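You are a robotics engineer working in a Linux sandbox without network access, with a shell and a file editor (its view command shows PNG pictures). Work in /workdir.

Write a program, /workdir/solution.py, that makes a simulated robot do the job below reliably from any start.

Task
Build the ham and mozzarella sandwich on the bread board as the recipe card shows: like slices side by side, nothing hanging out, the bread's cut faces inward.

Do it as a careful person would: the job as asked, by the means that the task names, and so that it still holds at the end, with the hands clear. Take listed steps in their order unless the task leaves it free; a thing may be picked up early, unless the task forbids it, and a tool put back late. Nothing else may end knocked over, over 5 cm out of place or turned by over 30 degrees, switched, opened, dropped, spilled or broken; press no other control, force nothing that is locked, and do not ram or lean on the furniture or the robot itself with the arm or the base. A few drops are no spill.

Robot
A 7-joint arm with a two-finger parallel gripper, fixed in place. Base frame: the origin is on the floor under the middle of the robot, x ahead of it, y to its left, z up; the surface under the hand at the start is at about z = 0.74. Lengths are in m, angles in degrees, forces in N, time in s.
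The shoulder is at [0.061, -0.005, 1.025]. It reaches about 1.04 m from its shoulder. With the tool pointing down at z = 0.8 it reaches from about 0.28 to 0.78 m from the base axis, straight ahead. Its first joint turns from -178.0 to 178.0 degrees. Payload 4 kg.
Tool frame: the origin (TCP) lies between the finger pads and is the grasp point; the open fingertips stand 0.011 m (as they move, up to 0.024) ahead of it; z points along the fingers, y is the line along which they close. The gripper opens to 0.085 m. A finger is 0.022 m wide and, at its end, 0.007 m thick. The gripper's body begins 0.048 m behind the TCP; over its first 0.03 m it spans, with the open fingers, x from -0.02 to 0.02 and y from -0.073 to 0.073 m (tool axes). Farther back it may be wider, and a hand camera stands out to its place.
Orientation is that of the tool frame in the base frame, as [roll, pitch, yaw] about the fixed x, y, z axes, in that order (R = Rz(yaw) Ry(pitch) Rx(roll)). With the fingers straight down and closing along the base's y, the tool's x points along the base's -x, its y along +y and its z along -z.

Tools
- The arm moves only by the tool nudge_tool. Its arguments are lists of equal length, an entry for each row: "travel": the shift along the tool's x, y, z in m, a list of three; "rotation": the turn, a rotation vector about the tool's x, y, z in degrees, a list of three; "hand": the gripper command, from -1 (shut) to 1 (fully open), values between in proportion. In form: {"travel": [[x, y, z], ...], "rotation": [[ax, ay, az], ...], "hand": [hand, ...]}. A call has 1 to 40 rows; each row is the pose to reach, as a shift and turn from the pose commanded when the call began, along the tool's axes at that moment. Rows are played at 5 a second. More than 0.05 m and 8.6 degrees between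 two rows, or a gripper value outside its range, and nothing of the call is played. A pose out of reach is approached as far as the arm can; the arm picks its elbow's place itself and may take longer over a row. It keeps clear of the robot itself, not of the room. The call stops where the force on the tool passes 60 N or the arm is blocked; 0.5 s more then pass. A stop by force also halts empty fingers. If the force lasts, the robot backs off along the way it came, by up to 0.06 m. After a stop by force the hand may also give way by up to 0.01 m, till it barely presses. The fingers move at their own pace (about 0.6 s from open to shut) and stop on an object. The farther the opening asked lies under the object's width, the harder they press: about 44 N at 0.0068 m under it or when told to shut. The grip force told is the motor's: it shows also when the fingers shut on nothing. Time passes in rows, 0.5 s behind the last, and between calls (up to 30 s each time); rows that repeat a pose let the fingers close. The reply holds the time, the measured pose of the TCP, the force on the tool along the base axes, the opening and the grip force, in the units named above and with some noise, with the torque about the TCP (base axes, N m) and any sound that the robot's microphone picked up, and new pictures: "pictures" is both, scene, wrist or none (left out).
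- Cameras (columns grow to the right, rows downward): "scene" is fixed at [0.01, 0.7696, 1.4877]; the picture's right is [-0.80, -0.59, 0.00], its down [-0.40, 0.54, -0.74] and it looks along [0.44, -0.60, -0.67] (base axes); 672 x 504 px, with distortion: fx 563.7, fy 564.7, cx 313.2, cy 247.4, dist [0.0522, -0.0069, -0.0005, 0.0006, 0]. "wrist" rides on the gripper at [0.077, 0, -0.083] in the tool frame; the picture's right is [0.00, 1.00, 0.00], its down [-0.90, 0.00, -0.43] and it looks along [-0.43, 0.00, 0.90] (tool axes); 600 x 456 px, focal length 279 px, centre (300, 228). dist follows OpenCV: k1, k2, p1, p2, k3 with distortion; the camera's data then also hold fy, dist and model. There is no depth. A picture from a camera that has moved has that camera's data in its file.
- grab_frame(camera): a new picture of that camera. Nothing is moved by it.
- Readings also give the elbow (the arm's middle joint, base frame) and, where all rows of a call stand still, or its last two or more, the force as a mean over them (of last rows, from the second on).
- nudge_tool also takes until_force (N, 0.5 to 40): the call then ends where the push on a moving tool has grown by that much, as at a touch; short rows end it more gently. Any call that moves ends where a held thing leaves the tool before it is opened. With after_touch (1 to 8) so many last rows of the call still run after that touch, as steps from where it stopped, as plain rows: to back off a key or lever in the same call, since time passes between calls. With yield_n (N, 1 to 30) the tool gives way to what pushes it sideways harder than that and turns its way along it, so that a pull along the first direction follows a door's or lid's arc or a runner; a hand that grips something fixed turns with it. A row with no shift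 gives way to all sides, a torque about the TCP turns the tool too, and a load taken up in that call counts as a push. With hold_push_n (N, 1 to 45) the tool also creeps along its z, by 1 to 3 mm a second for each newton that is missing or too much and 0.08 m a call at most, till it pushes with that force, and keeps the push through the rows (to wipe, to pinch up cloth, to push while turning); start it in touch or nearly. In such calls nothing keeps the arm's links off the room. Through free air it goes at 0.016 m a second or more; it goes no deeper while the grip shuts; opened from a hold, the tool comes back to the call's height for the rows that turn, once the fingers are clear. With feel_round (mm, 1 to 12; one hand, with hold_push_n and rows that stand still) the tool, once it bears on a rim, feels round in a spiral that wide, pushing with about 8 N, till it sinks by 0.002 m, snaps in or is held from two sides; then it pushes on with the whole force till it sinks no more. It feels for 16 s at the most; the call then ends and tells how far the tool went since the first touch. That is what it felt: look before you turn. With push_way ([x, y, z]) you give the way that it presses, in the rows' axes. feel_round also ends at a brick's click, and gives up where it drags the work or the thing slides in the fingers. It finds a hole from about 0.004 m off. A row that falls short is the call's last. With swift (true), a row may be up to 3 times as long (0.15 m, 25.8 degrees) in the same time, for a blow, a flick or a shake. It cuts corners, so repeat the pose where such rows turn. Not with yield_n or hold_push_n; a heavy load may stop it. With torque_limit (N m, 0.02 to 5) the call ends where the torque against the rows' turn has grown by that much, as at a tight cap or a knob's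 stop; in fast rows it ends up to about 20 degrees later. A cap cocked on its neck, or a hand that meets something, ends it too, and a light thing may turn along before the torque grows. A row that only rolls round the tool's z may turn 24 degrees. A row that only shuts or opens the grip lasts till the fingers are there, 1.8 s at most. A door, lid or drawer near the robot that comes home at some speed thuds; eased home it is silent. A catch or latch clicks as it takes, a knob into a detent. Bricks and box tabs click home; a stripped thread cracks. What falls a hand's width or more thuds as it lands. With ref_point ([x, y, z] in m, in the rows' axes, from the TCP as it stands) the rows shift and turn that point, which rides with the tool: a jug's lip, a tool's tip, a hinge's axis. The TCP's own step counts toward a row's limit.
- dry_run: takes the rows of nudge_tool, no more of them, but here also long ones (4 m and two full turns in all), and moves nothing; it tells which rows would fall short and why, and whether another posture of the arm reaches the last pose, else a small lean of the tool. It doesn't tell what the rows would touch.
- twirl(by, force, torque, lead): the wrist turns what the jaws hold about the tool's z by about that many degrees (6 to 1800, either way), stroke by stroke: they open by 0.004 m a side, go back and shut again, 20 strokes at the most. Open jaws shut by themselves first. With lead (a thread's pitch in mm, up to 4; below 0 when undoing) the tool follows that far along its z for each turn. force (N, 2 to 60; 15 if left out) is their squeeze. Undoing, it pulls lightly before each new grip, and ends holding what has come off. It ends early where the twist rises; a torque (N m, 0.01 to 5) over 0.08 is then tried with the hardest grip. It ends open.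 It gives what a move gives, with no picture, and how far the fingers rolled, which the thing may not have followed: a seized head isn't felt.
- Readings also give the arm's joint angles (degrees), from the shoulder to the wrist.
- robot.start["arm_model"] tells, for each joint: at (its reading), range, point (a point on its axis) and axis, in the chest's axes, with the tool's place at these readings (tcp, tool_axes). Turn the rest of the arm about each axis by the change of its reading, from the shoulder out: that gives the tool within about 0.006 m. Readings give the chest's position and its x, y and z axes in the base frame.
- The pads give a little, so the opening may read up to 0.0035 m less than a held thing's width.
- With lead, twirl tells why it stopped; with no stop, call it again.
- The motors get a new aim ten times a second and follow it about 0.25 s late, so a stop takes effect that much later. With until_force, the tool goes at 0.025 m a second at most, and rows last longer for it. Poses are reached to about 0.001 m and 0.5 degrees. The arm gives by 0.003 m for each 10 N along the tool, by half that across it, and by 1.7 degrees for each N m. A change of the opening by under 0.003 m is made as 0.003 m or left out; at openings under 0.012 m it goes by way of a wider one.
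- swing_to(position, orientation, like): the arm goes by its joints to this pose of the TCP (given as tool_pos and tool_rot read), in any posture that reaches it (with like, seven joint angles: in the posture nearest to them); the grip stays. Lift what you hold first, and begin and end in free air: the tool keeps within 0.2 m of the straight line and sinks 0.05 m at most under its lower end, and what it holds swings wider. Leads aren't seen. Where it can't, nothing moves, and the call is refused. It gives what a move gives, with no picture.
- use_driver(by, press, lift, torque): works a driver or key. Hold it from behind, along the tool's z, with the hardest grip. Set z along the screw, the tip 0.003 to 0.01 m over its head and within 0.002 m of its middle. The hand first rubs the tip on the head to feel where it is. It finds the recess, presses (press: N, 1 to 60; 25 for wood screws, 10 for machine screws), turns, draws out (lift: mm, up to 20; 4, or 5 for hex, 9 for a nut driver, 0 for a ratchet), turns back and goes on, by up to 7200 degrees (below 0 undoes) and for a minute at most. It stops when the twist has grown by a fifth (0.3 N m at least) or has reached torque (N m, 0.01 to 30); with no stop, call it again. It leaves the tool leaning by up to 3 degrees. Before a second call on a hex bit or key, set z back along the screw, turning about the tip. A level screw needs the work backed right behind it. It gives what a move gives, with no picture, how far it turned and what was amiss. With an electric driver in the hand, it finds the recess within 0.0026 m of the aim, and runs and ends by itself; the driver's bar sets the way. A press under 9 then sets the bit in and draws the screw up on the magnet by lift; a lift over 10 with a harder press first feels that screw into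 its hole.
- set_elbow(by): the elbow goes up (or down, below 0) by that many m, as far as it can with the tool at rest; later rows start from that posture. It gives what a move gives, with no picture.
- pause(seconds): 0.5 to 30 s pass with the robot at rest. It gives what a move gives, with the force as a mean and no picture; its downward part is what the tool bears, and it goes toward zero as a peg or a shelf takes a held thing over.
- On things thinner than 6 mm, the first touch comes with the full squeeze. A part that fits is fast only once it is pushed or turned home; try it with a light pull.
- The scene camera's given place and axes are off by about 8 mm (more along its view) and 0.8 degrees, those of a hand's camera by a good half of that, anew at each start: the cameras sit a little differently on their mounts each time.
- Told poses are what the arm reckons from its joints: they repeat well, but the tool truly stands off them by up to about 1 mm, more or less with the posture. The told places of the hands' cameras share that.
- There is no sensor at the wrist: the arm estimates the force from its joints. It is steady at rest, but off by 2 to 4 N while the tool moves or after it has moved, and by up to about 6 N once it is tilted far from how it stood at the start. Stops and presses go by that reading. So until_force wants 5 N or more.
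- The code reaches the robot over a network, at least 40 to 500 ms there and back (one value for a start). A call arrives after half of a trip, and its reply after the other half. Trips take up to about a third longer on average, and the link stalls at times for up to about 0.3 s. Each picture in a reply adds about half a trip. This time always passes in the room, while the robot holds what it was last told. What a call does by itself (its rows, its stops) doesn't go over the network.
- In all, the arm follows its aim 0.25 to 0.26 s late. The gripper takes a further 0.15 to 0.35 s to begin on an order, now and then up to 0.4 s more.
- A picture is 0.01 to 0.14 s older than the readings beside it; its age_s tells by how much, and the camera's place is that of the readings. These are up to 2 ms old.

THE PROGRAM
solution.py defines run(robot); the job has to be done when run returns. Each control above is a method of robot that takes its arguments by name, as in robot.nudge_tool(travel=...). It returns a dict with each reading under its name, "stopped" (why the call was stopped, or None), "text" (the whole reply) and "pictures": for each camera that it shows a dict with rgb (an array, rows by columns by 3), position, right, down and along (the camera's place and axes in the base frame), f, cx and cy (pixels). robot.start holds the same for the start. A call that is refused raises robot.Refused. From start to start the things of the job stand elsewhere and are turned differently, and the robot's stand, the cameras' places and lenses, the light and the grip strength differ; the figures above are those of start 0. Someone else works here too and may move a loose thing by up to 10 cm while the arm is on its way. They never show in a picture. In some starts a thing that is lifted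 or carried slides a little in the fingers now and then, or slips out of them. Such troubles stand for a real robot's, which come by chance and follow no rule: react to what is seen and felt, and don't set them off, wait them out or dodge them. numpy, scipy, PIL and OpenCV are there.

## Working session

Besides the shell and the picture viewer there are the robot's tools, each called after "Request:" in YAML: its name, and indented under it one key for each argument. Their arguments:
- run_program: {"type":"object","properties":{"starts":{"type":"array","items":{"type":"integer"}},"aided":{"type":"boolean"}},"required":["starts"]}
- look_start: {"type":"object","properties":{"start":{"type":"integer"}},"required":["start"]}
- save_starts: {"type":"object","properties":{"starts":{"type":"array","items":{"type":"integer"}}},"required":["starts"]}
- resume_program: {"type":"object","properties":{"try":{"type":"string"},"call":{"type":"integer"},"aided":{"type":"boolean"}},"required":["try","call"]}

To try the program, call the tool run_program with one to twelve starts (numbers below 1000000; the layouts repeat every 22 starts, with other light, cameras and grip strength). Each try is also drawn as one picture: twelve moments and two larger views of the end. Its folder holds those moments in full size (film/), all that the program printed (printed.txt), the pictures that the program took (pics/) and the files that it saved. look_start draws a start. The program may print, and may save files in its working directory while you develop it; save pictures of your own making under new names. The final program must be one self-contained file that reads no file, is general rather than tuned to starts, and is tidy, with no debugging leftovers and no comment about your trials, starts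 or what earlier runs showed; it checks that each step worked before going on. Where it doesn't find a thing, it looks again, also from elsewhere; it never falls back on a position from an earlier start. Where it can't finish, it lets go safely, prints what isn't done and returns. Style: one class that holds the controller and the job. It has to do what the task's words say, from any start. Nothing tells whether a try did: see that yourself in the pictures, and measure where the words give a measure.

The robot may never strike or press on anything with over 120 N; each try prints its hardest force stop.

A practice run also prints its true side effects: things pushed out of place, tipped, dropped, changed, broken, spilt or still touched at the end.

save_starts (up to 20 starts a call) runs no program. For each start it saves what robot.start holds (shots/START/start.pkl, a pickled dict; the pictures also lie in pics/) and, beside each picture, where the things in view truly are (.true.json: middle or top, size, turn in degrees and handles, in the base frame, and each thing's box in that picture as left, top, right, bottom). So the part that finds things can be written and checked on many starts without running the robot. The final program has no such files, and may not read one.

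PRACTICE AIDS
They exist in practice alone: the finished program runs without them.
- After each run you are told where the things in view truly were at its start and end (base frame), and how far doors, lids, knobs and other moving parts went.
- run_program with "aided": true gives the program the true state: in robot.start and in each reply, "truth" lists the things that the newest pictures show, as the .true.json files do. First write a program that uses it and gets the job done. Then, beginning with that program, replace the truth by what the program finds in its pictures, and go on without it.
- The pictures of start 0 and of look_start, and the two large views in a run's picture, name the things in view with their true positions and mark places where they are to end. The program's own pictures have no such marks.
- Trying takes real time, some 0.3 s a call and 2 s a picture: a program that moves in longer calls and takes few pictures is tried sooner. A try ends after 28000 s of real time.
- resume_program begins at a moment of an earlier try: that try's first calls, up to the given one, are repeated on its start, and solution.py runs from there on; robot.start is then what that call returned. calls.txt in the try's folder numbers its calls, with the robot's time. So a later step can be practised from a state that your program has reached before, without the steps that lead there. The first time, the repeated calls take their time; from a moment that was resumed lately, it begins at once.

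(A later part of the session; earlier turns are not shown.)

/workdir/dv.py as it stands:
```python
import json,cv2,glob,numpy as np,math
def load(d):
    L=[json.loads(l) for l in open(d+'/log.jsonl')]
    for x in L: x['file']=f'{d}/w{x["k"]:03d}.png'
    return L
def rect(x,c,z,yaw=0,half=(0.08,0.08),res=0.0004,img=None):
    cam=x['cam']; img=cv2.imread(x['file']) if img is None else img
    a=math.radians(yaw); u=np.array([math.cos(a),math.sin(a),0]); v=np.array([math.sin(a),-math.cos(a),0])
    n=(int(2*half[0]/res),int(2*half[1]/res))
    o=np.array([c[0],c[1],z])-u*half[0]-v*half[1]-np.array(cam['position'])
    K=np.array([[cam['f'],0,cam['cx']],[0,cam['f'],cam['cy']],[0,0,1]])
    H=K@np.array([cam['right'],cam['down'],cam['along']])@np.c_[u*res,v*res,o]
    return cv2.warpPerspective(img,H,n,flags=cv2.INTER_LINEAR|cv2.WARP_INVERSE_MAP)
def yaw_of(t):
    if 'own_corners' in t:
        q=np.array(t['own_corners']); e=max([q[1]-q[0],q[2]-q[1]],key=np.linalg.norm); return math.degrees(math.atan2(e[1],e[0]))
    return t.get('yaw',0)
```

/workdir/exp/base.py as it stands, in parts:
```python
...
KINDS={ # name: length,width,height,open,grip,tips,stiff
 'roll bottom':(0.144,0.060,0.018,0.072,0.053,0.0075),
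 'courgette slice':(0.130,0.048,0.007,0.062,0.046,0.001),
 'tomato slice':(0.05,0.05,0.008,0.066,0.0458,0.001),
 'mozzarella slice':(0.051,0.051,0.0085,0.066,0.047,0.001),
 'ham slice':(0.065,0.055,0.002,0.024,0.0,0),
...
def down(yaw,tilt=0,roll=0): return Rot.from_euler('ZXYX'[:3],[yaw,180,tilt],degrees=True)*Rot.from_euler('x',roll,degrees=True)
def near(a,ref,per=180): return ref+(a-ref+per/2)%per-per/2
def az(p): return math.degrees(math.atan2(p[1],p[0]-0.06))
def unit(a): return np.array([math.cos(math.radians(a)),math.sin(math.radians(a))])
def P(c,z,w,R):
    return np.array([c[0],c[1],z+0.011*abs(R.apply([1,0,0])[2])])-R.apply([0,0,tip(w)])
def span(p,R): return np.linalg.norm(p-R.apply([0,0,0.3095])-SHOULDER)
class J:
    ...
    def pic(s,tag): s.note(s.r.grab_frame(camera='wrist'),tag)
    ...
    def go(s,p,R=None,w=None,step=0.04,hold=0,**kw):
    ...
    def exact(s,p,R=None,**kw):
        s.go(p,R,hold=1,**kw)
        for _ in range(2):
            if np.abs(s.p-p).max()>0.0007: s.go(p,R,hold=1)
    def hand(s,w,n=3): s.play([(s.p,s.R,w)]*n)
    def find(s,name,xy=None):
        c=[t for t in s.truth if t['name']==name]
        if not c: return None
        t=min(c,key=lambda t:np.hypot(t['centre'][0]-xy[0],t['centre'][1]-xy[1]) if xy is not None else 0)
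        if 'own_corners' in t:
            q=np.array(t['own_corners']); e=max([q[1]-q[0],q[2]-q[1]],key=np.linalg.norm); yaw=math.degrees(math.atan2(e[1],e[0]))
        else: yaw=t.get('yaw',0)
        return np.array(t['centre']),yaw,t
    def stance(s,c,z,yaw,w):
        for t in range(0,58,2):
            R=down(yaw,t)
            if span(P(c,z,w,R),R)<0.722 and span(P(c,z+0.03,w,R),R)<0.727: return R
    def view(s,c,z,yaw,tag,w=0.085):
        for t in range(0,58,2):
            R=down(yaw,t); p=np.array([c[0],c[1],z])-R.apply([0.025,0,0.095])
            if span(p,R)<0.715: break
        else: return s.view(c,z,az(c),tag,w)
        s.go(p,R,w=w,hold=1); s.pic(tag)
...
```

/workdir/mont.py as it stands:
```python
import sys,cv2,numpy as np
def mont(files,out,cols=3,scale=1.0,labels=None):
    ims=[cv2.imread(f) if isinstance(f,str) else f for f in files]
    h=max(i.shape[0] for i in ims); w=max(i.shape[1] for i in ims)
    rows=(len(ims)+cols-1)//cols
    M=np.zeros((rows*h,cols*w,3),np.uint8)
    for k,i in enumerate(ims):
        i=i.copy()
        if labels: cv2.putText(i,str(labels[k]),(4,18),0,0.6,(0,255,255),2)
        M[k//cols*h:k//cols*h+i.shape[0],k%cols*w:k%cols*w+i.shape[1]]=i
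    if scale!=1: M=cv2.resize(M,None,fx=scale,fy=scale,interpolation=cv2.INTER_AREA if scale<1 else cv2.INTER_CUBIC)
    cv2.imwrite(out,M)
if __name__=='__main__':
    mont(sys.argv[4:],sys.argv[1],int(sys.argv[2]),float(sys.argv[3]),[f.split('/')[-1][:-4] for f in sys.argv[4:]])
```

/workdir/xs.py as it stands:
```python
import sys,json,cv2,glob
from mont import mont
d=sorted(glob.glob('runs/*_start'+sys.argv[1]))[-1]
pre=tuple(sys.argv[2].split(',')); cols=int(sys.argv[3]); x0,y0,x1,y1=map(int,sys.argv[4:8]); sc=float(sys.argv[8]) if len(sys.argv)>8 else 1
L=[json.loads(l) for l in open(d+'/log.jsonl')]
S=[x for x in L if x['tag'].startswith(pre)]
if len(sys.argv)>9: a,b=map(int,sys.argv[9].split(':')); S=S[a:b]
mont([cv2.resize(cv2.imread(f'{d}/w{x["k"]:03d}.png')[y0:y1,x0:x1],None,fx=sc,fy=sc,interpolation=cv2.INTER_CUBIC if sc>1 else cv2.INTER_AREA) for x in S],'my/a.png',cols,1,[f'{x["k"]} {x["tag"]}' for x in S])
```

Request:
run_program:
  starts: [16,0,11]
  aided: true

```text
start 16: the program ran to its end; ended at 95 s after 69 calls; force stops 0; side effects: none; picture: runs/016_start16/film.png
truly, at the start (base frame, m): roll bottom middle [0.534, 0.455, 0.753], turned -102.0 degrees; courgette slice middle [0.7, 0.419, 0.747], turned -102.0 degrees; tomato slice middle [0.571, -0.112, 0.748], turned -38.0 degrees; tomato slice middle [0.575, -0.22, 0.748], turned 12.0 degrees; mozzarella slice middle [0.643, -0.109, 0.749]; mozzarella slice middle [0.648, -0.217, 0.749]; ham slice middle [0.721, -0.106, 0.745], its own corners [[0.692, -0.075, 0.745], [0.695, -0.139, 0.745], [0.75, -0.137, 0.745], [0.747, -0.072, 0.745]], 100% lying open; ham slice middle [0.725, -0.214, 0.745], its own corners [[0.696, -0.182, 0.745], [0.699, -0.247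, 0.745], [0.754, -0.244, 0.745], [0.752, -0.18, 0.745]], 100% lying open; rocket leaf middle [0.791, -0.103, 0.745], its own corners [[0.777, -0.079, 0.745], [0.779, -0.128, 0.745], [0.805, -0.127, 0.745], [0.803, -0.077, 0.745]], 100% lying open; rocket leaf middle [0.795, -0.211, 0.745], its own corners [[0.781, -0.186, 0.746], [0.783, -0.235, 0.746], [0.809, -0.234, 0.746], [0.807, -0.185, 0.746]], 100% lying open; roll top middle [0.617, 0.437, 0.756], turned -102.0 degrees; bread board middle [0.666, 0.143, 0.748], turned 170.0 degrees; blue platter middle [0.637, 0.433, 0.745], turned -102.0 degrees
truly, at the end (base frame, m): roll bottom middle [0.534, 0.455, 0.753], turned -102.0 degrees; courgette slice middle [0.7, 0.419, 0.747], turned -102.0 degrees; tomato slice middle [0.571, -0.112, 0.748], turned -38.0 degrees; tomato slice middle [0.575, -0.22, 0.748], turned 12.0 degrees; mozzarella slice middle [0.643, -0.109, 0.749]; mozzarella slice middle [0.648, -0.217, 0.749]; ham slice middle [0.721, -0.106, 0.747], its own corners [[0.692, -0.077, 0.748], [0.697, -0.138, 0.749], [0.751, -0.135, 0.748], [0.745, -0.073, 0.75]], 99% lying open; ham slice middle [0.724, -0.212, 0.746], its own corners [[0.697, -0.18, 0.748], [0.697, -0.243, 0.745], [0.751, -0.243, 0.745], [0.75, -0.18, 0.748]], 100% lying open; rocket leaf middle [0.791, -0.103, 0.745], its own corners [[0.777, -0.079, 0.745], [0.779, -0.128, 0.745], [0.805, -0.127, 0.745], [0.803, -0.077, 0.745]], 100% lying open; rocket leaf middle [0.795, -0.211, 0.745], its own corners [[0.781, -0.186, 0.746], [0.783, -0.235, 0.746], [0.809, -0.234, 0.746], [0.807, -0.185, 0.746]], 100% lying open; roll top middle [0.617, 0.437, 0.756], turned -102.0 degrees; bread board middle [0.666, 0.143, 0.748], turned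 170.0 degrees; blue platter middle [0.686, -0.161, 0.745], turned -88.0 degrees
   floor 0.7459 i=3.9 F=5.8 xy=[ 1.  -0.5]
   floor 0.7451 i=2.0 F=3.3 xy=[0.5 0.5]
   floor 0.7450 i=1.9 F=4.0 xy=[0.4 0.3]
   floor 0.7462 i=4.2 F=4.9 xy=[0.8 0.4]
................................................................................................................................................................................................................................................................................................................................................................................................................................................................................................................................................................................................................................................................................................................................................................................................................................................................................................................................................................................................................................................................................................................................................................................................................................................
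RES (0, 0.0025, [0]) F5.1 w0.0028 g21.0 w0.0028 hang 56.0 err -2.0 0.1 yaw 2 open 1.0 top 0.752
RES (3, 0.0025, [0]) F4.3 w0.0 g16.7
RES (3, 0.0025, [0.019, 0.01, 0]) F6.2 w0.0036 g8.1 w0.0036 hang 52.0 err 0.0 -0.0 yaw -1 open 0.99 top 0.752
RES (0, 0.0025, [0.019, 0.01, 0]) F3.6 w0.0032 g20.7 w0.0032 hang 53.0 err 2.1 0.9 yaw -4 open 1.0 top 0.752

start 0: the program ran to its end; ended at 98 s after 72 calls; force stops 0; side effects: none; picture: runs/016_start0/film.png
truly, at the start (base frame, m): roll bottom middle [0.453, 0.522, 0.753], turned -83.0 degrees; courgette slice middle [0.622, 0.543, 0.747], turned -83.0 degrees; tomato slice middle [0.435, -0.015, 0.748], turned -51.0 degrees; tomato slice middle [0.415, -0.121, 0.748], turned -1.0 degrees; mozzarella slice middle [0.506, -0.028, 0.749]; mozzarella slice middle [0.487, -0.134, 0.749]; ham slice middle [0.583, -0.043, 0.745], its own corners [[0.562, -0.006, 0.745], [0.55, -0.069, 0.745], [0.604, -0.08, 0.745], [0.616, -0.016, 0.745]], 100% lying open; ham slice middle [0.562, -0.149, 0.745], its own corners [[0.541, -0.112, 0.745], [0.53, -0.175, 0.745], [0.583, -0.185, 0.745], [0.596, -0.122, 0.745]], 100% lying open; rocket leaf middle [0.651, -0.056, 0.745], its own corners [[0.643, -0.03, 0.745], [0.634, -0.077, 0.745], [0.66, -0.083, 0.745], [0.669, -0.034, 0.745]], 100% lying open; rocket leaf middle [0.631, -0.162, 0.745], its own corners [[0.623, -0.135, 0.746], [0.614, -0.183, 0.746], [0.639, -0.188, 0.746], [0.649, -0.14, 0.746]], 100% lying open; roll top middle [0.537, 0.533, 0.756], turned -83.0 degrees; bread board middle [0.538, 0.229, 0.748], turned 86.0 degrees; blue platter middle [0.536, -0.089, 0.745], turned -101.0 degrees
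truly, at the end (base frame, m): roll bottom middle [0.453, 0.522, 0.753], turned -83.0 degrees; courgette slice middle [0.622, 0.543, 0.747], turned -83.0 degrees; tomato slice middle [0.435, -0.015, 0.748], turned -51.0 degrees; tomato slice middle [0.415, -0.121, 0.748], turned -1.0 degrees; mozzarella slice middle [0.506, -0.028, 0.749]; mozzarella slice middle [0.487, -0.134, 0.749]; ham slice middle [0.583, -0.042, 0.747], its own corners [[0.565, -0.004, 0.748], [0.549, -0.064, 0.748], [0.6, -0.079, 0.749], [0.617, -0.019, 0.75]], 100% lying open; ham slice middle [0.562, -0.149, 0.747], its own corners [[0.544, -0.112, 0.749], [0.529, -0.171, 0.75], [0.58, -0.186, 0.749], [0.596, -0.125, 0.748]], 100% lying open; rocket leaf middle [0.652, -0.056, 0.745], its own corners [[0.643, -0.03, 0.745], [0.634, -0.077, 0.745], [0.66, -0.083, 0.745], [0.669, -0.034, 0.745]], 100% lying open; rocket leaf middle [0.631, -0.162, 0.745], its own corners [[0.623, -0.135, 0.746], [0.614, -0.183, 0.746], [0.639, -0.188, 0.746], [0.649, -0.14, 0.746]], 100% lying open; roll top middle [0.537, 0.533, 0.756], turned -83.0 degrees; bread board middle [0.538, 0.229, 0.748], turned 86.0 degrees; blue platter middle [0.536, -0.089, 0.745], turned -101.0 degrees; recipe card middle [0.859, 0.201, 0.873], turned -88.0 degrees
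   floor 0.7458 i=3.8 F=7.7 xy=[ 0.6 -0.1]
   floor 0.7451 i=2.0 F=5.4 xy=[ 0.5 -0.2]
   floor 0.7450 i=1.9 F=4.5 xy=[0.3 0.1]
   floor 0.7457 i=3.7 F=7.8 xy=[ 0.7 -0.4]
................................................................................................................................................................................................................................................................................................................................................................................................................................................................................................................................................................................................................................................................................................................................................................................................................................................................................................................................................................................................................................................................................................................................................................................................................................................
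RES (0, 0.0025, [0]) F4.5 w0.0027 g44.2 w0.0027 hang 55.0 err 0.2 -1.0 yaw -2 open 1.0 top 0.752
RES (3, 0.0025, [0]) F7.2 w0.0027 g43.5 w0.0027 hang 55.0 err 0.2 -1.0 yaw -1 open 1.0 top 0.752
RES (3, 0.0025, [0.019, 0.01, 0]) F6.4 w0.0032 g28.1 w0.0032 hang 53.0 err 1.0 0.2 yaw -2 open 1.0 top 0.752
RES (0, 0.0025, [0.019, 0.01, 0]) F6.1 w0.0032 g13.0 w0.0032 hang 51.0 err 0.0 0.0 yaw -3 open 1.0 top 0.752

start 11: the program ran to its end; ended at 104 s after 62 calls; force stops 0; side effects: none; picture: runs/016_start11/film.png
truly, at the start (base frame, m): roll bottom middle [0.513, 0.557, 0.753], turned -83.0 degrees; courgette slice middle [0.682, 0.577, 0.747], turned -83.0 degrees; tomato slice middle [0.577, -0.005, 0.748], turned -63.0 degrees; tomato slice middle [0.534, -0.105, 0.748], turned -13.0 degrees; mozzarella slice middle [0.643, -0.033, 0.749]; mozzarella slice middle [0.601, -0.133, 0.749]; ham slice middle [0.715, -0.064, 0.745], its own corners [[0.702, -0.024, 0.745], [0.677, -0.083, 0.745], [0.727, -0.105, 0.745], [0.753, -0.045, 0.745]], 100% lying open; ham slice middle [0.672, -0.164, 0.745], its own corners [[0.659, -0.122, 0.745], [0.635, -0.182, 0.745], [0.685, -0.203, 0.745], [0.711, -0.145, 0.745]], 100% lying open; rocket leaf middle [0.779, -0.092, 0.745], its own corners [[0.777, -0.064, 0.745], [0.758, -0.109, 0.745], [0.781, -0.12, 0.745], [0.801, -0.074, 0.745]], 100% lying open; rocket leaf middle [0.737, -0.191, 0.745], its own corners [[0.734, -0.163, 0.746], [0.715, -0.208, 0.746], [0.739, -0.218, 0.746], [0.758, -0.173, 0.746]], 100% lying open; roll top middle [0.598, 0.567, 0.756], turned -83.0 degrees; bread board middle [0.651, 0.255, 0.748], turned -84.0 degrees
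truly, at the end (base frame, m): roll bottom middle [0.513, 0.557, 0.753], turned -83.0 degrees; courgette slice middle [0.682, 0.577, 0.747], turned -83.0 degrees; tomato slice middle [0.577, -0.005, 0.748], turned -63.0 degrees; tomato slice middle [0.534, -0.105, 0.748], turned -13.0 degrees; mozzarella slice middle [0.643, -0.033, 0.749]; mozzarella slice middle [0.601, -0.133, 0.749]; ham slice middle [0.706, -0.07, 0.746], its own corners [[0.703, -0.029, 0.745], [0.666, -0.08, 0.749], [0.709, -0.112, 0.749], [0.748, -0.061, 0.745]], 100% lying open; ham slice middle [0.672, -0.162, 0.746], its own corners [[0.648, -0.127, 0.748], [0.642, -0.19, 0.746], [0.696, -0.196, 0.745], [0.701, -0.133, 0.749]], 100% lying open; rocket leaf middle [0.779, -0.092, 0.745], its own corners [[0.777, -0.064, 0.745], [0.758, -0.109, 0.745], [0.781, -0.12, 0.745], [0.801, -0.074, 0.745]], 100% lying open; rocket leaf middle [0.737, -0.191, 0.745], its own corners [[0.734, -0.163, 0.746], [0.715, -0.208, 0.746], [0.739, -0.218, 0.746], [0.759, -0.173, 0.746]], 100% lying open; roll top middle [0.598, 0.567, 0.756], turned -83.0 degrees; bread board middle [0.651, 0.255, 0.748], turned -84.0 degrees; blue platter middle [0.659, -0.099, 0.745], turned -113.0 degrees
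   floor 0.7459 i=3.9 F=5.5 xy=[0.9 0. ]
   floor 0.7451 i=2.0 F=4.0 xy=[ 0.8 -0.2]
   floor 0.7454 i=2.3 F=2.6 xy=[ 1.3 -0.4]
   floor 0.7460 i=4.0 F=8.8 xy=[ 0.6 -0.3]
................................................................................................................................................................................................................................................................................................................................................................................................................................................................................................................................................................................................................................................................................................................................................................................................................................................................................................................................................................................................................................................................................................................................................................................................................................................
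RES (0, 0.0025, [0]) F4.4 w0.0026 g38.0 w0.0026 hang 56.0 err 2.2 -0.1 yaw -2 open 1.0 top 0.752
RES (3, 0.0025, [0]) F6.0 w0.0013 g37.3
RES (3, 0.0025, [0.019, 0.01, 0]) F4.9 w0.0019 g13.3
RES (0, 0.0025, [0.019, 0.01, 0]) F6.8 w0.0032 g23.4 w0.0032 hang 56.0 err 2.0 0.1 yaw -4 open 1.0 top 0.752
```

```bash
cd /workdir; python xs.py 16 x 4 200 170 400 350 1.4
```

```text
(no output)
```

View /workdir/my/a.png

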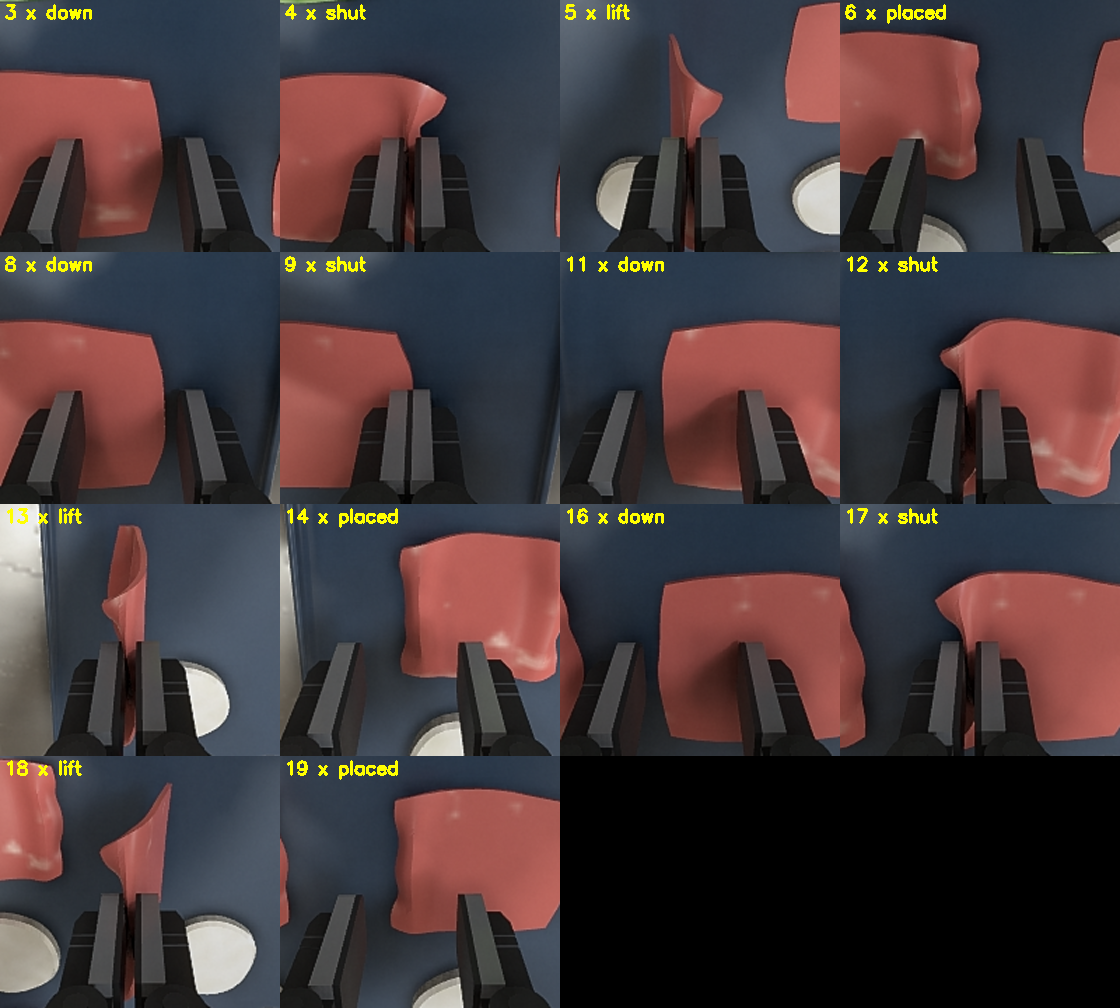

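```bash
cd /workdir && python - <<'E'
import json,glob,math,numpy as np
exec(open('exp/base.py').read())
def need(c,yaw,lim=0.725):
    for t in range(0,80):
        R=down(yaw,t)
        if span(P(c,0.745,0.046,R),R)<lim: return t
    return 99
for n in range(22):
    T=[]
    for f in glob.glob(f'shots/{n}/pics/*.true.json'):
        j=json.load(open(f)); T+= j if isinstance(j,list) else j.get('things',j.get('truth'))
    out=f'{n:2d}'
    for nm in('courgette slice','roll top','roll bottom'):
        t=[t for t in T if t['name']==nm]
        if not t: out+=' ---'; continue
        t=t[0]; c=np.array(t['centre'][:2]); y=near(t['yaw'],az(c))
        out+=f' | {nm[:8]} r={np.hypot(c[0]-.06,c[1]):.3f} d={y-az(c):3.0f} tilt '+' '.join('%2d'%need(c-unit(y)*s,y) for s in (0,0.02,0.04))
    print(out)
E
```

```text
 0 | courgett r=0.781 d= 53 tilt 19 15 12 | roll top r=0.715 d= 49 tilt  0  0  0 | roll bot r=0.653 d= 44 tilt  0  0  0
 1 | courgett r=0.784 d= 66 tilt 38 33 30 | roll top r=0.708 d= 63 tilt  0  0  0 | roll bot r=0.634 d= 59 tilt  0  0  0
 2 | courgett r=0.707 d= 42 tilt  0  0  0 | roll top r=0.654 d= 37 tilt  0  0  0 | roll bot r=0.606 d= 30 tilt  0  0  0
 3 | courgett r=0.796 d= 50 tilt 22 18 15 | roll top r=0.733 d= 46 tilt  3  0  0 | roll bot r=0.675 d= 41 tilt  0  0  0
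 4 | courgett r=0.828 d= 49 tilt 32 29 25 | roll top r=0.765 d= 45 tilt 11  8  4 | roll bot r=0.707 d= 40 tilt  0  0  0
 5 | courgett r=0.828 d= 53 tilt 37 33 29 | roll top r=0.763 d= 49 tilt 11  8  4 | roll bot r=0.701 d= 44 tilt  0  0  0
 6 | courgett r=0.825 d= 42 tilt 26 22 19 | roll top r=0.770 d= 37 tilt 11  7  4 | roll bot r=0.722 d= 32 tilt  0  0  0
 7 | courgett r=0.809 d= 37 tilt 20 16 13 | roll top r=0.762 d= 32 tilt  8  5  1 | roll bot r=0.721 d= 26 tilt  0  0  0
 8 | courgett r=0.771 d= 55 tilt 16 12  9 | roll top r=0.703 d= 51 tilt  0  0  0 | roll bot r=0.639 d= 46 tilt  0  0  0
 9 | courgett r=0.788 d= 54 tilt 22 18 15 | roll top r=0.723 d= 50 tilt  0  0  0 | roll bot r=0.659 d= 45 tilt  0  0  0
10 | courgett r=0.807 d= 52 tilt 27 23 20 | roll top r=0.742 d= 48 tilt  5  2  0 | roll bot r=0.682 d= 43 tilt  0  0  0
11 | courgett r=0.848 d= 54 tilt 99 51 45 | roll top r=0.782 d= 50 tilt 18 14 11 | roll bot r=0.718 d= 46 tilt  0  0  0
12 | courgett r=0.684 d= 44 tilt  0  0  0 | roll top r=0.627 d= 39 tilt  0  0  0 | roll bot r=0.578 d= 32 tilt  0  0  0
13 | courgett r=0.692 d= 47 tilt  0  0  0 | roll top r=0.632 d= 41 tilt  0  0  0 | roll bot r=0.581 d= 35 tilt  0  0  0
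14 | courgett r=0.846 d= 46 tilt 36 32 28 | roll top r=0.786 d= 41 tilt 16 12  9 | roll bot r=0.733 d= 36 tilt  3  0  0
15 | courgett r=0.740 d= 56 tilt  6  2  0 | roll top r=0.672 d= 52 tilt  0  0  0 | roll bot r=0.607 d= 47 tilt  0  0  0
16 | courgett r=0.765 d= 45 tilt 11  8  4 | roll top r=0.708 d= 40 tilt  0  0  0 | roll bot r=0.657 d= 34 tilt  0  0  0
17 | courgett r=0.777 d= 38 tilt 13  9  6 | roll top r=0.728 d= 33 tilt  1  0  0 | roll bot r=0.685 d= 27 tilt  0  0  0
18 | courgett r=0.773 d= 50 tilt 15 11  8 | roll top r=0.709 d= 46 tilt  0  0  0 | roll bot r=0.650 d= 41 tilt  0  0  0
19 | courgett r=0.820 d= 39 tilt 23 20 16 | roll top r=0.770 d= 34 tilt 10  7  3 | roll bot r=0.727 d= 28 tilt  1  0  0
20 | courgett r=0.785 d= 43 tilt 16 12  9 | roll top r=0.729 d= 39 tilt  2  0  0 | roll bot r=0.678 d= 33 tilt  0  0  0
21 | courgett r=0.734 d= 55 tilt  4  0  0 | roll top r=0.665 d= 51 tilt  0  0  0 | roll bot r=0.602 d= 46 tilt  0  0  0
```

```bash
cd /workdir && cat > exp/e13.py <<'E'
    def run(s):
        R=down(90); s.last=s.r.swing_to(position=[0.55,0.25,1.04],orientation=R.as_euler('xyz',degrees=True).tolist(),like=[27,25,0,85,0,70,63])
        for p,yaw,t in [((0.52,0.42,1.04),90,25),((0.55,-0.1,1.04),90,0)]:
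            s.go(p,down(yaw,t),hold=1); s.pic('survey')
            for x in s.truth: s.known.setdefault(x['name'],{})[tuple(x['centre'])]=1
        todo={n:[np.array(c) for c in v] for n,v in s.known.items()}
        for name,wa,dw,lim in [('tomato slice',0.049,0.001,5.5),('tomato slice',0.049,0.001,10),('mozzarella slice',0.051,0.001,5.5),('mozzarella slice',0.051,0.001,10),('courgette slice',0.049,0.001,9),('roll top',0.056,0.002,5.5),('roll bottom',0.056,0.002,8)]:
            L,W,H,w0,w1,tips=KINDS[name]; c=todo[name].pop(0); yaw=(90 if name[:2] in('ro','co') else 0)
            s.view(c,0.76,yaw,'find '+name); c,a,_=s.find(name,c)
            yaw=near(a,az(c)) if name[0] not in 'tm' else near(s.find('blue platter',c)[1]+90,az(c)) if s.find('blue platter',c) else 0
            g=c[:2]; R=s.stance(g,0.745,yaw,w1)
            s.go(P(g,0.785,w1,R),R,w=w0); s.exact(P(g,0.744+tips,w1,R),R,step=0.015)
            out=name+': '
            for k in range(14):
                w=wa-k*dw
                s.hand(w,5); a=(s.last['gripper_width'],s.last['grasp_force'],'S' if s.last['stopped'] else '')
                s.last=s.r.pause(seconds=0.6); b=(s.last['gripper_width'],s.last['grasp_force'])
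                out+='%.0f>%.1f/%.1f%s,%.1f/%.1f '%(w*1000,a[0]*1000,a[1],a[2],b[0]*1000,b[1])
                if b[1]>lim: s.pic('x '+name)
                s.hand(w0,3)
                if b[1]>lim: break
            s.res.append(out); s.go(s.p+[0,0,0.05]); s.pic('x after'); s.res.append(str({k:v for k,v in s.find(name,c)[2].items() if k not in('name','corners','centre','foot_top_z')}))
def run(robot):
    j=J(robot); j.res=[]
    try: j.run()
    finally: print('\n'.join(j.res)); print('.'*1500)
E
cat exp/base.py exp/e13.py > solution.py
```

```text
(no output)
```

Request:
run_program:
  starts: [16,2]
  aided: true

```text
start 16: the program ran to its end; ended at 473 s after 287 calls; force stops 0; side effects: deli top broken; deli tomato broken; deli tomato broken; picture: runs/017_start16/film.png
truly, at the start (base frame, m): roll bottom middle [0.534, 0.455, 0.753], turned -102.0 degrees; courgette slice middle [0.7, 0.419, 0.747], turned -102.0 degrees; tomato slice middle [0.571, -0.112, 0.748], turned -38.0 degrees; tomato slice middle [0.575, -0.22, 0.748], turned 12.0 degrees; mozzarella slice middle [0.643, -0.109, 0.749]; mozzarella slice middle [0.648, -0.217, 0.749]; ham slice middle [0.721, -0.106, 0.745], its own corners [[0.692, -0.075, 0.745], [0.695, -0.139, 0.745], [0.75, -0.137, 0.745], [0.747, -0.072, 0.745]], 100% lying open; ham slice middle [0.725, -0.214, 0.745], its own corners [[0.696, -0.182, 0.745], [0.699, -0.247, 0.745], [0.754, -0.244, 0.745], [0.752, -0.18, 0.745]], 100% lying open; rocket leaf middle [0.791, -0.103, 0.745], its own corners [[0.777, -0.079, 0.745], [0.779, -0.128, 0.745], [0.805, -0.127, 0.745], [0.803, -0.077, 0.745]], 100% lying open; rocket leaf middle [0.795, -0.211, 0.745], its own corners [[0.781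, -0.186, 0.746], [0.783, -0.235, 0.746], [0.809, -0.234, 0.746], [0.807, -0.185, 0.746]], 100% lying open; roll top middle [0.617, 0.437, 0.756], turned -102.0 degrees; bread board middle [0.666, 0.143, 0.748], turned 170.0 degrees; blue platter middle [0.637, 0.433, 0.745], turned -102.0 degrees
truly, at the end (base frame, m): roll bottom middle [0.547, 0.437, 0.752], turned -105.0 degrees; courgette slice middle [0.7, 0.419, 0.747], turned -102.0 degrees; tomato slice middle [0.575, -0.111, 0.748], turned -43.0 degrees; tomato slice middle [0.578, -0.221, 0.748], turned 11.0 degrees; mozzarella slice middle [0.644, -0.109, 0.749]; mozzarella slice middle [0.647, -0.217, 0.751]; ham slice middle [0.721, -0.106, 0.745], its own corners [[0.692, -0.075, 0.745], [0.695, -0.139, 0.745], [0.75, -0.137, 0.745], [0.747, -0.072, 0.745]], 100% lying open; ham slice middle [0.725, -0.214, 0.745], its own corners [[0.696, -0.182, 0.745], [0.699, -0.247, 0.745], [0.754, -0.244, 0.745], [0.752, -0.18, 0.745]], 100% lying open; rocket leaf middle [0.791, -0.103, 0.745], its own corners [[0.777, -0.079, 0.745], [0.779, -0.128, 0.745], [0.805, -0.127, 0.745], [0.803, -0.078, 0.745]], 100% lying open; rocket leaf middle [0.795, -0.211, 0.745], its own corners [[0.781, -0.186, 0.746], [0.783, -0.236, 0.746], [0.809, -0.235, 0.746], [0.807, -0.185, 0.746]], 100% lying open; roll top middle [0.619, 0.441, 0.756], turned -102.0 degrees; bread board middle [0.666, 0.143, 0.748], turned 170.0 degrees; blue platter middle [0.637, 0.433, 0.745], turned -102.0 degrees
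.6 41>42.4/3.5,42.4/3.8 40>41.6/3.8,41.2/3.4 39>40.4/3.5,40.4/3.7 38>37.6/4.4,37.6/4.3 
{'top_z': 0.76}
courgette slice: 49>49.2/0.0,49.2/0.1 48>48.4/0.0,48.4/0.0 47>47.6/0.8,48.0/1.2 46>46.8/2.0,46.8/2.3 45>46.4/2.6,46.4/2.8 44>46.0/5.4,46.0/5.3 43>45.6/7.5,45.6/7.9 42>45.2/10.1,45.2/9.9 
{'size': [0.13, 0.048, 0.007], 'yaw': -102.0, 'tilt': 0}
roll top: 56>55.2/1.2,55.2/1.4 54>53.2/1.4,53.2/1.8 52>51.6/2.8,51.6/3.2 50>51.6/1.2S,56.4/2.2 48>51.2/0.8S,52.0/1.8 46>48.8/1.3S,42.8/0.0 44>47.6/2.0S,47.6/0.0 42>42.0/3.6,42.0/3.5 40>44.4/12.0S,37.2/1.6 38>41.6/2.2,35.6/14.5 
{'size': [0.144, 0.06, 0.025], 'yaw': -102.0, 'tilt': 0}
roll bottom: 56>58.4/3.0,58.8/3.0 54>54.0/0.6,54.0/0.4 52>52.8/1.0,52.8/1.0 50>50.8/1.6,50.8/2.0 48>48.0/2.0,48.0/3.0 46>46.4/3.3,46.4/3.0 44>44.8/0.0S,44.8/0.1 42>42.4/1.5,42.4/1.6 40>40.8/0.0,40.8/0.8 38>38.0/0.6,38.0/0.1 36>36.4/0.1,36.4/0.5 34>34.4/0.1,34.4/0.2 32>32.4/0.2,32.4/0.1 30>30.4/0.3,30.4/0.4 
{'size': [0.144, 0.06, 0.018], 'yaw': -105.0, 'tilt': 0}
.........................................................................................................................................................................................................................................................................................................................................................................................................................................................................................................................................................................................................................................................................................................................................................................................................................................................................................................................................................................................................................................................................................................................................................................................................................................................................................................................................................................................................................................................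...................................................................................................

start 2: the program ran to its end; ended at 394 s after 261 calls; force stops 0; side effects: deli top broken; picture: runs/017_start2/film.png
truly, at the start (base frame, m): roll bottom middle [0.375, 0.518, 0.753], turned -91.0 degrees; courgette slice middle [0.545, 0.515, 0.747], turned -91.0 degrees; tomato slice middle [0.372, -0.104, 0.748], turned -37.0 degrees; tomato slice middle [0.378, -0.212, 0.748], turned 13.0 degrees; mozzarella slice middle [0.444, -0.1, 0.749]; mozzarella slice middle [0.45, -0.208, 0.749]; ham slice middle [0.521, -0.096, 0.745], its own corners [[0.492, -0.065, 0.745], [0.496, -0.129, 0.745], [0.551, -0.127, 0.745], [0.547, -0.062, 0.745]], 100% lying open; ham slice middle [0.528, -0.204, 0.745], its own corners [[0.498, -0.173, 0.745], [0.502, -0.237, 0.745], [0.557, -0.234, 0.745], [0.554, -0.169, 0.745]], 100% lying open; rocket leaf middle [0.591, -0.092, 0.745], its own corners [[0.577, -0.068, 0.745], [0.58, -0.117, 0.745], [0.606, -0.116, 0.745], [0.603, -0.066, 0.745]], 100% lying open; rocket leaf middle [0.597, -0.2, 0.745], its own corners [[0.583, -0.175, 0.746], [0.586, -0.224, 0.746], [0.611, -0.223, 0.746], [0.609, -0.174, 0.746]], 100% lying open; roll top middle [0.46, 0.517, 0.756], turned -91.0 degrees; bread board middle [0.534, 0.168, 0.748], turned 114.0 degrees; blue platter middle [0.487, -0.152, 0.745], turned -87.0 degrees
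truly, at the end (base frame, m): roll bottom middle [0.375, 0.519, 0.753], turned -91.0 degrees; courgette slice middle [0.546, 0.515, 0.747], turned -91.0 degrees; tomato slice middle [0.372, -0.104, 0.748], turned -41.0 degrees; rocket leaf middle [0.591, -0.092, 0.745], its own corners [[0.577, -0.068, 0.745], [0.58, -0.117, 0.745], [0.606, -0.116, 0.745], [0.603, -0.066, 0.745]], 100% lying open; roll top middle [0.464, 0.485, 0.754], turned -93.0 degrees; bread board middle [0.534, 0.168, 0.748], turned 114.0 degrees; blue platter middle [0.48, 0.516, 0.745], turned -91.0 degrees
.4/4.8,46.4/3.9 43>45.2/5.9,45.2/5.5 42>44.4/6.3,44.4/6.5 
{'top_z': 0.753}
mozzarella slice: 51>51.6/0.9,51.6/0.4 50>50.8/1.1,50.8/0.7 49>49.6/1.9,49.6/2.0 48>49.2/2.1,49.2/2.4 47>48.0/3.1,48.0/3.3 46>47.6/3.9,47.6/3.2 45>46.8/4.4,46.8/4.1 44>45.6/4.5,45.6/4.9 43>44.8/5.5,44.4/5.0 42>44.4/5.0,44.4/5.0 41>43.2/4.6,43.2/5.2 40>41.6/4.3,41.6/3.7 39>40.4/5.2,40.0/4.3 38>39.6/4.0,39.6/4.4 
{'top_z': 0.757}
courgette slice: 49>49.2/0.1,49.2/0.1 48>48.4/0.1,48.4/0.1 47>47.6/0.5,47.6/1.0 46>46.8/2.4,46.8/2.5 45>46.4/4.1,46.4/3.8 44>46.0/4.4,46.0/5.0 43>45.6/6.7,45.6/6.9 42>45.6/7.8,45.6/7.6 41>45.2/10.2,45.2/10.2 
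{'size': [0.13, 0.048, 0.007], 'yaw': -91.0, 'tilt': 0}
roll top: 56>62.4/10.4,62.4/10.5 
{'size': [0.144, 0.06, 0.025], 'yaw': -93.0, 'tilt': 4}
roll bottom: 56>56.4/1.4,56.4/0.9 54>55.2/2.1,55.2/2.6 52>53.2/2.7,53.2/2.9 50>51.6/3.5,51.6/3.9 48>50.4/4.6,50.4/4.7 46>48.8/6.2,48.8/5.9 44>48.0/8.5,48.0/7.7 42>46.4/8.9,46.4/8.7 
{'size': [0.144, 0.06, 0.018], 'yaw': -91.0, 'tilt': 0}
............................................................................................................................................................................................................................................................................................................................................................................................................................................................................................................................................................................................................................................................................................................................................................................................................................................................................................................................................................................................................................................................................................................................................................................................................................................................................................................................................................................................................................................................................................................................................................
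```

```bash
cd /workdir; for s in 16 2; do grep -v '^\.\.\.' runs/017_start$s/printed.txt | grep -v STOP | cut -c1-420; done
```

```text
tomato slice: 49>49.6/0.4,49.6/0.7 48>48.4/0.5S,48.8/1.1 47>48.0/0.7S,47.6/0.4 46>47.2/1.3S,46.8/0.9 45>46.4/2.0S,46.4/1.0 44>46.4/4.2S,44.8/0.3 43>42.0/2.9,42.0/3.6 42>41.2/4.8,41.2/5.0 41>42.0/3.2,42.0/2.9 40>40.4/4.1,42.8/5.0 39>39.6/4.7S,40.4/13.4 
{'size': [0.05, 0.05, 0.008], 'yaw': -43.0, 'tilt': 0}
tomato slice: 49>49.6/0.4,49.6/0.2 48>49.6/0.2S,49.6/0.0 47>47.2/1.1,47.2/0.7 46>47.2/1.0S,47.2/0.9 45>45.6/1.0S,45.6/1.2 44>45.2/1.6S,44.8/0.9 43>44.4/2.1S,44.0/1.1 42>42.8/1.7,42.8/2.1 41>42.0/2.3,42.0/2.0 40>41.2/3.3,41.2/2.8 39>40.0/0.0,34.8/11.7 
{'size': [0.05, 0.05, 0.008], 'yaw': 11.0, 'tilt': 0}
mozzarella slice: 51>51.2/0.4,51.2/0.2 50>50.8/0.0,50.8/0.0 49>49.6/1.5,49.6/1.1 48>48.0/2.8,48.0/2.8 47>48.0/1.6,48.0/2.6 46>46.8/4.9,46.8/4.0 45>46.0/4.8,46.0/4.8 44>45.2/4.5,45.2/5.5 43>44.4/6.3,44.4/5.7 
{'top_z': 0.753}
mozzarella slice: 51>51.6/0.0,51.6/0.3 50>49.2/2.2,49.2/1.7 49>48.4/2.9,48.4/3.1 48>48.0/3.8,48.0/3.4 47>46.4/4.9,46.4/4.5 46>46.8/3.9,46.8/4.2 45>46.0/4.3,46.0/4.6 44>45.2/5.2,37.6/6.7 43>43.6/3.7,43.6/3.9 42>34.8/4.4,43.2/2.6 41>42.4/3.5,42.4/3.8 40>41.6/3.8,41.2/3.4 39>40.4/3.5,40.4/3.7 38>37.6/4.4,37.6/4.3 
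{'top_z': 0.76}
courgette slice: 49>49.2/0.0,49.2/0.1 48>48.4/0.0,48.4/0.0 47>47.6/0.8,48.0/1.2 46>46.8/2.0,46.8/2.3 45>46.4/2.6,46.4/2.8 44>46.0/5.4,46.0/5.3 43>45.6/7.5,45.6/7.9 42>45.2/10.1,45.2/9.9 
{'size': [0.13, 0.048, 0.007], 'yaw': -102.0, 'tilt': 0}
roll top: 56>55.2/1.2,55.2/1.4 54>53.2/1.4,53.2/1.8 52>51.6/2.8,51.6/3.2 50>51.6/1.2S,56.4/2.2 48>51.2/0.8S,52.0/1.8 46>48.8/1.3S,42.8/0.0 44>47.6/2.0S,47.6/0.0 42>42.0/3.6,42.0/3.5 40>44.4/12.0S,37.2/1.6 38>41.6/2.2,35.6/14.5 
{'size': [0.144, 0.06, 0.025], 'yaw': -102.0, 'tilt': 0}
roll bottom: 56>58.4/3.0,58.8/3.0 54>54.0/0.6,54.0/0.4 52>52.8/1.0,52.8/1.0 50>50.8/1.6,50.8/2.0 48>48.0/2.0,48.0/3.0 46>46.4/3.3,46.4/3.0 44>44.8/0.0S,44.8/0.1 42>42.4/1.5,42.4/1.6 40>40.8/0.0,40.8/0.8 38>38.0/0.6,38.0/0.1 36>36.4/0.1,36.4/0.5 34>34.4/0.1,34.4/0.2 32>32.4/0.2,32.4/0.1 30>30.4/0.3,30.4/0.4 
{'size': [0.144, 0.06, 0.018], 'yaw': -105.0, 'tilt': 0}
tomato slice: 49>49.6/0.4,49.6/0.6 48>48.4/0.6S,48.4/0.2 47>56.8/0.0S,47.2/0.9 46>46.8/1.1,46.8/1.3 45>45.6/2.4,45.6/2.5 44>45.2/2.5,45.2/2.0 43>44.4/2.3,44.4/2.8 42>43.6/3.1,43.6/3.3 41>42.8/3.8,42.8/3.7 40>42.0/5.1,42.0/4.8 39>41.2/5.6,41.2/5.0 38>40.8/6.5,40.8/5.8 
{'size': [0.05, 0.05, 0.008], 'yaw': -41.0, 'tilt': 0}
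tomato slice: 49>49.6/0.1,49.6/0.6 48>48.8/0.1S,49.2/0.5 47>47.6/0.8,47.6/1.0 46>46.4/1.7S,46.4/0.9 45>46.0/1.3,46.0/1.6 44>44.8/2.0,44.8/2.0 43>44.4/2.3,44.4/2.4 42>43.6/3.1,43.2/2.8 41>42.8/3.5,42.8/3.7 40>42.0/4.4,42.0/3.8 39>41.2/4.6,41.2/5.2 38>40.4/6.0,40.4/6.5 37>40.0/6.8,40.0/7.2 36>39.2/8.1,39.2/7.9 
{'size': [0.05, 0.05, 0.008], 'yaw': 12.0, 'tilt': 0}
mozzarella slice: 51>51.2/0.3,51.2/0.0 50>50.4/1.3,50.4/0.7 49>50.0/1.0,50.0/1.2 48>48.8/1.8,48.8/2.6 47>48.0/2.8,48.0/2.6 46>47.2/3.8,47.2/3.6 45>46.8/4.6,46.8/3.6 44>46.4/4.8,46.4/3.9 43>45.2/5.9,45.2/5.5 42>44.4/6.3,44.4/6.5 
{'top_z': 0.753}
mozzarella slice: 51>51.6/0.9,51.6/0.4 50>50.8/1.1,50.8/0.7 49>49.6/1.9,49.6/2.0 48>49.2/2.1,49.2/2.4 47>48.0/3.1,48.0/3.3 46>47.6/3.9,47.6/3.2 45>46.8/4.4,46.8/4.1 44>45.6/4.5,45.6/4.9 43>44.8/5.5,44.4/5.0 42>44.4/5.0,44.4/5.0 41>43.2/4.6,43.2/5.2 40>41.6/4.3,41.6/3.7 39>40.4/5.2,40.0/4.3 38>39.6/4.0,39.6/4.4 
{'top_z': 0.757}
courgette slice: 49>49.2/0.1,49.2/0.1 48>48.4/0.1,48.4/0.1 47>47.6/0.5,47.6/1.0 46>46.8/2.4,46.8/2.5 45>46.4/4.1,46.4/3.8 44>46.0/4.4,46.0/5.0 43>45.6/6.7,45.6/6.9 42>45.6/7.8,45.6/7.6 41>45.2/10.2,45.2/10.2 
{'size': [0.13, 0.048, 0.007], 'yaw': -91.0, 'tilt': 0}
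roll top: 56>62.4/10.4,62.4/10.5 
{'size': [0.144, 0.06, 0.025], 'yaw': -93.0, 'tilt': 4}
roll bottom: 56>56.4/1.4,56.4/0.9 54>55.2/2.1,55.2/2.6 52>53.2/2.7,53.2/2.9 50>51.6/3.5,51.6/3.9 48>50.4/4.6,50.4/4.7 46>48.8/6.2,48.8/5.9 44>48.0/8.5,48.0/7.7 42>46.4/8.9,46.4/8.7 
{'size': [0.144, 0.06, 0.018], 'yaw': -91.0, 'tilt': 0}
```

```bash
cd /workdir; python - <<'E'
from dv import *
from mont import mont
ims=[];lab=[]
for st in (2,16):
    L=load(f'runs/017_start{st}')
    for x in L[-6:]:
        print(st,x['k'],x['tag'],x['tool'],[(t['centre'],t.get('yaw'),t.get('tilt')) for t in x['truth'] if t['name'].startswith('roll')])
        ims.append(cv2.imread(x['file'])[60:420,140:460]); lab.append(f"{st} {x['tag']}")
mont(ims,'my/a.png',6,0.75,lab)
E
grep -c STOP runs/017_start16/printed.txt runs/017_start2/printed.txt; sed -n 1,12p runs/017_start16/calls.txt | cut -c1-200
```

```text
2 16 find roll top [[0.4593, 0.4922, 0.8548], [179.9, 0.2, 90.0], 0.0852, 0.1] [([0.375, 0.518, 0.753], -91.0, 0), ([0.46, 0.517, 0.756], -91.0, 0)]
2 17 x roll top [[0.4616, 0.5169, 0.7676], [179.6, -0.2, 89.0], 0.0624, 10.5] [([0.375, 0.518, 0.753], -91.0, 0), ([0.465, 0.486, 0.753], -94.0, 3)]
2 18 x after [[0.461, 0.5155, 0.8113], [179.6, -0.1, 89.0], 0.072, 0.2] [([0.375, 0.518, 0.753], -91.0, 0), ([0.464, 0.485, 0.754], -93.0, 4)]
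2 19 find roll bottom [[0.3746, 0.4932, 0.8552], [179.9, 0.1, 89.9], 0.0848, 0.1] [([0.375, 0.518, 0.753], -91.0, 0), ([0.464, 0.485, 0.754], -93.0, 4)]
2 20 x roll bottom [[0.3747, 0.5181, 0.7748], [179.9, -0.1, 89.1], 0.0464, 8.7] [([0.375, 0.519, 0.753], -91.0, 0), ([0.464, 0.485, 0.754], -93.0, 4)]
2 21 x after [[0.3746, 0.5183, 0.8234], [179.8, -0.2, 89.1], 0.0724, 0.0] [([0.375, 0.519, 0.753], -91.0, 0), ([0.464, 0.485, 0.754], -93.0, 4)]
16 16 x after [[0.699, 0.4147, 0.8178], [-179.9, -11.8, 77.8], 0.0624, 0.0] [([0.534, 0.455, 0.753], -102.0, 0), ([0.617, 0.437, 0.756], -102.0, 0)]
16 17 find roll top [[0.6162, 0.4123, 0.8548], [179.7, 0.1, 90.1], 0.0852, 0.0] [([0.534, 0.455, 0.753], -102.0, 0), ([0.617, 0.437, 0.756], -102.0, 0)]
16 18 x roll top [[0.6171, 0.436, 0.7668], [-180.0, -0.1, 77.8], 0.0356, 14.5] [([0.534, 0.455, 0.753], -102.0, 0), ([0.618, 0.441, 0.756], -102.0, 0)]
16 19 x after [[0.6173, 0.4356, 0.8158], [-180.0, 0.0, 77.9], 0.072, 0.2] [([0.534, 0.455, 0.753], -102.0, 0), ([0.619, 0.441, 0.756], -102.0, 0)]
16 20 find roll bottom [[0.5332, 0.4299, 0.8553], [-180.0, -0.4, 90.2], 0.0848, 0.0] [([0.534, 0.455, 0.753], -102.0, 0), ([0.619, 0.441, 0.756], -102.0, 0)]
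16 21 x after [[0.5351, 0.4566, 0.8284], [179.1, -0.3, 78.4], 0.0728, 0.1] [([0.547, 0.437, 0.752], -105.0, 0), ([0.619, 0.441, 0.756], -102.0, 0)]
runs/017_start16/printed.txt:17
runs/017_start2/printed.txt:4
1 4.2 s swing_to
2 6.2 s nudge_tool
3 6.4 s grab_frame
4 10.3 s nudge_tool
5 10.5 s grab_frame
6 13.9 s nudge_tool
7 14.0 s grab_frame
8 15.2 s nudge_tool
9 16.7 s nudge_tool
10 18.9 s nudge_tool
11 20.2 s pause
12 21.7 s nudge_tool
```

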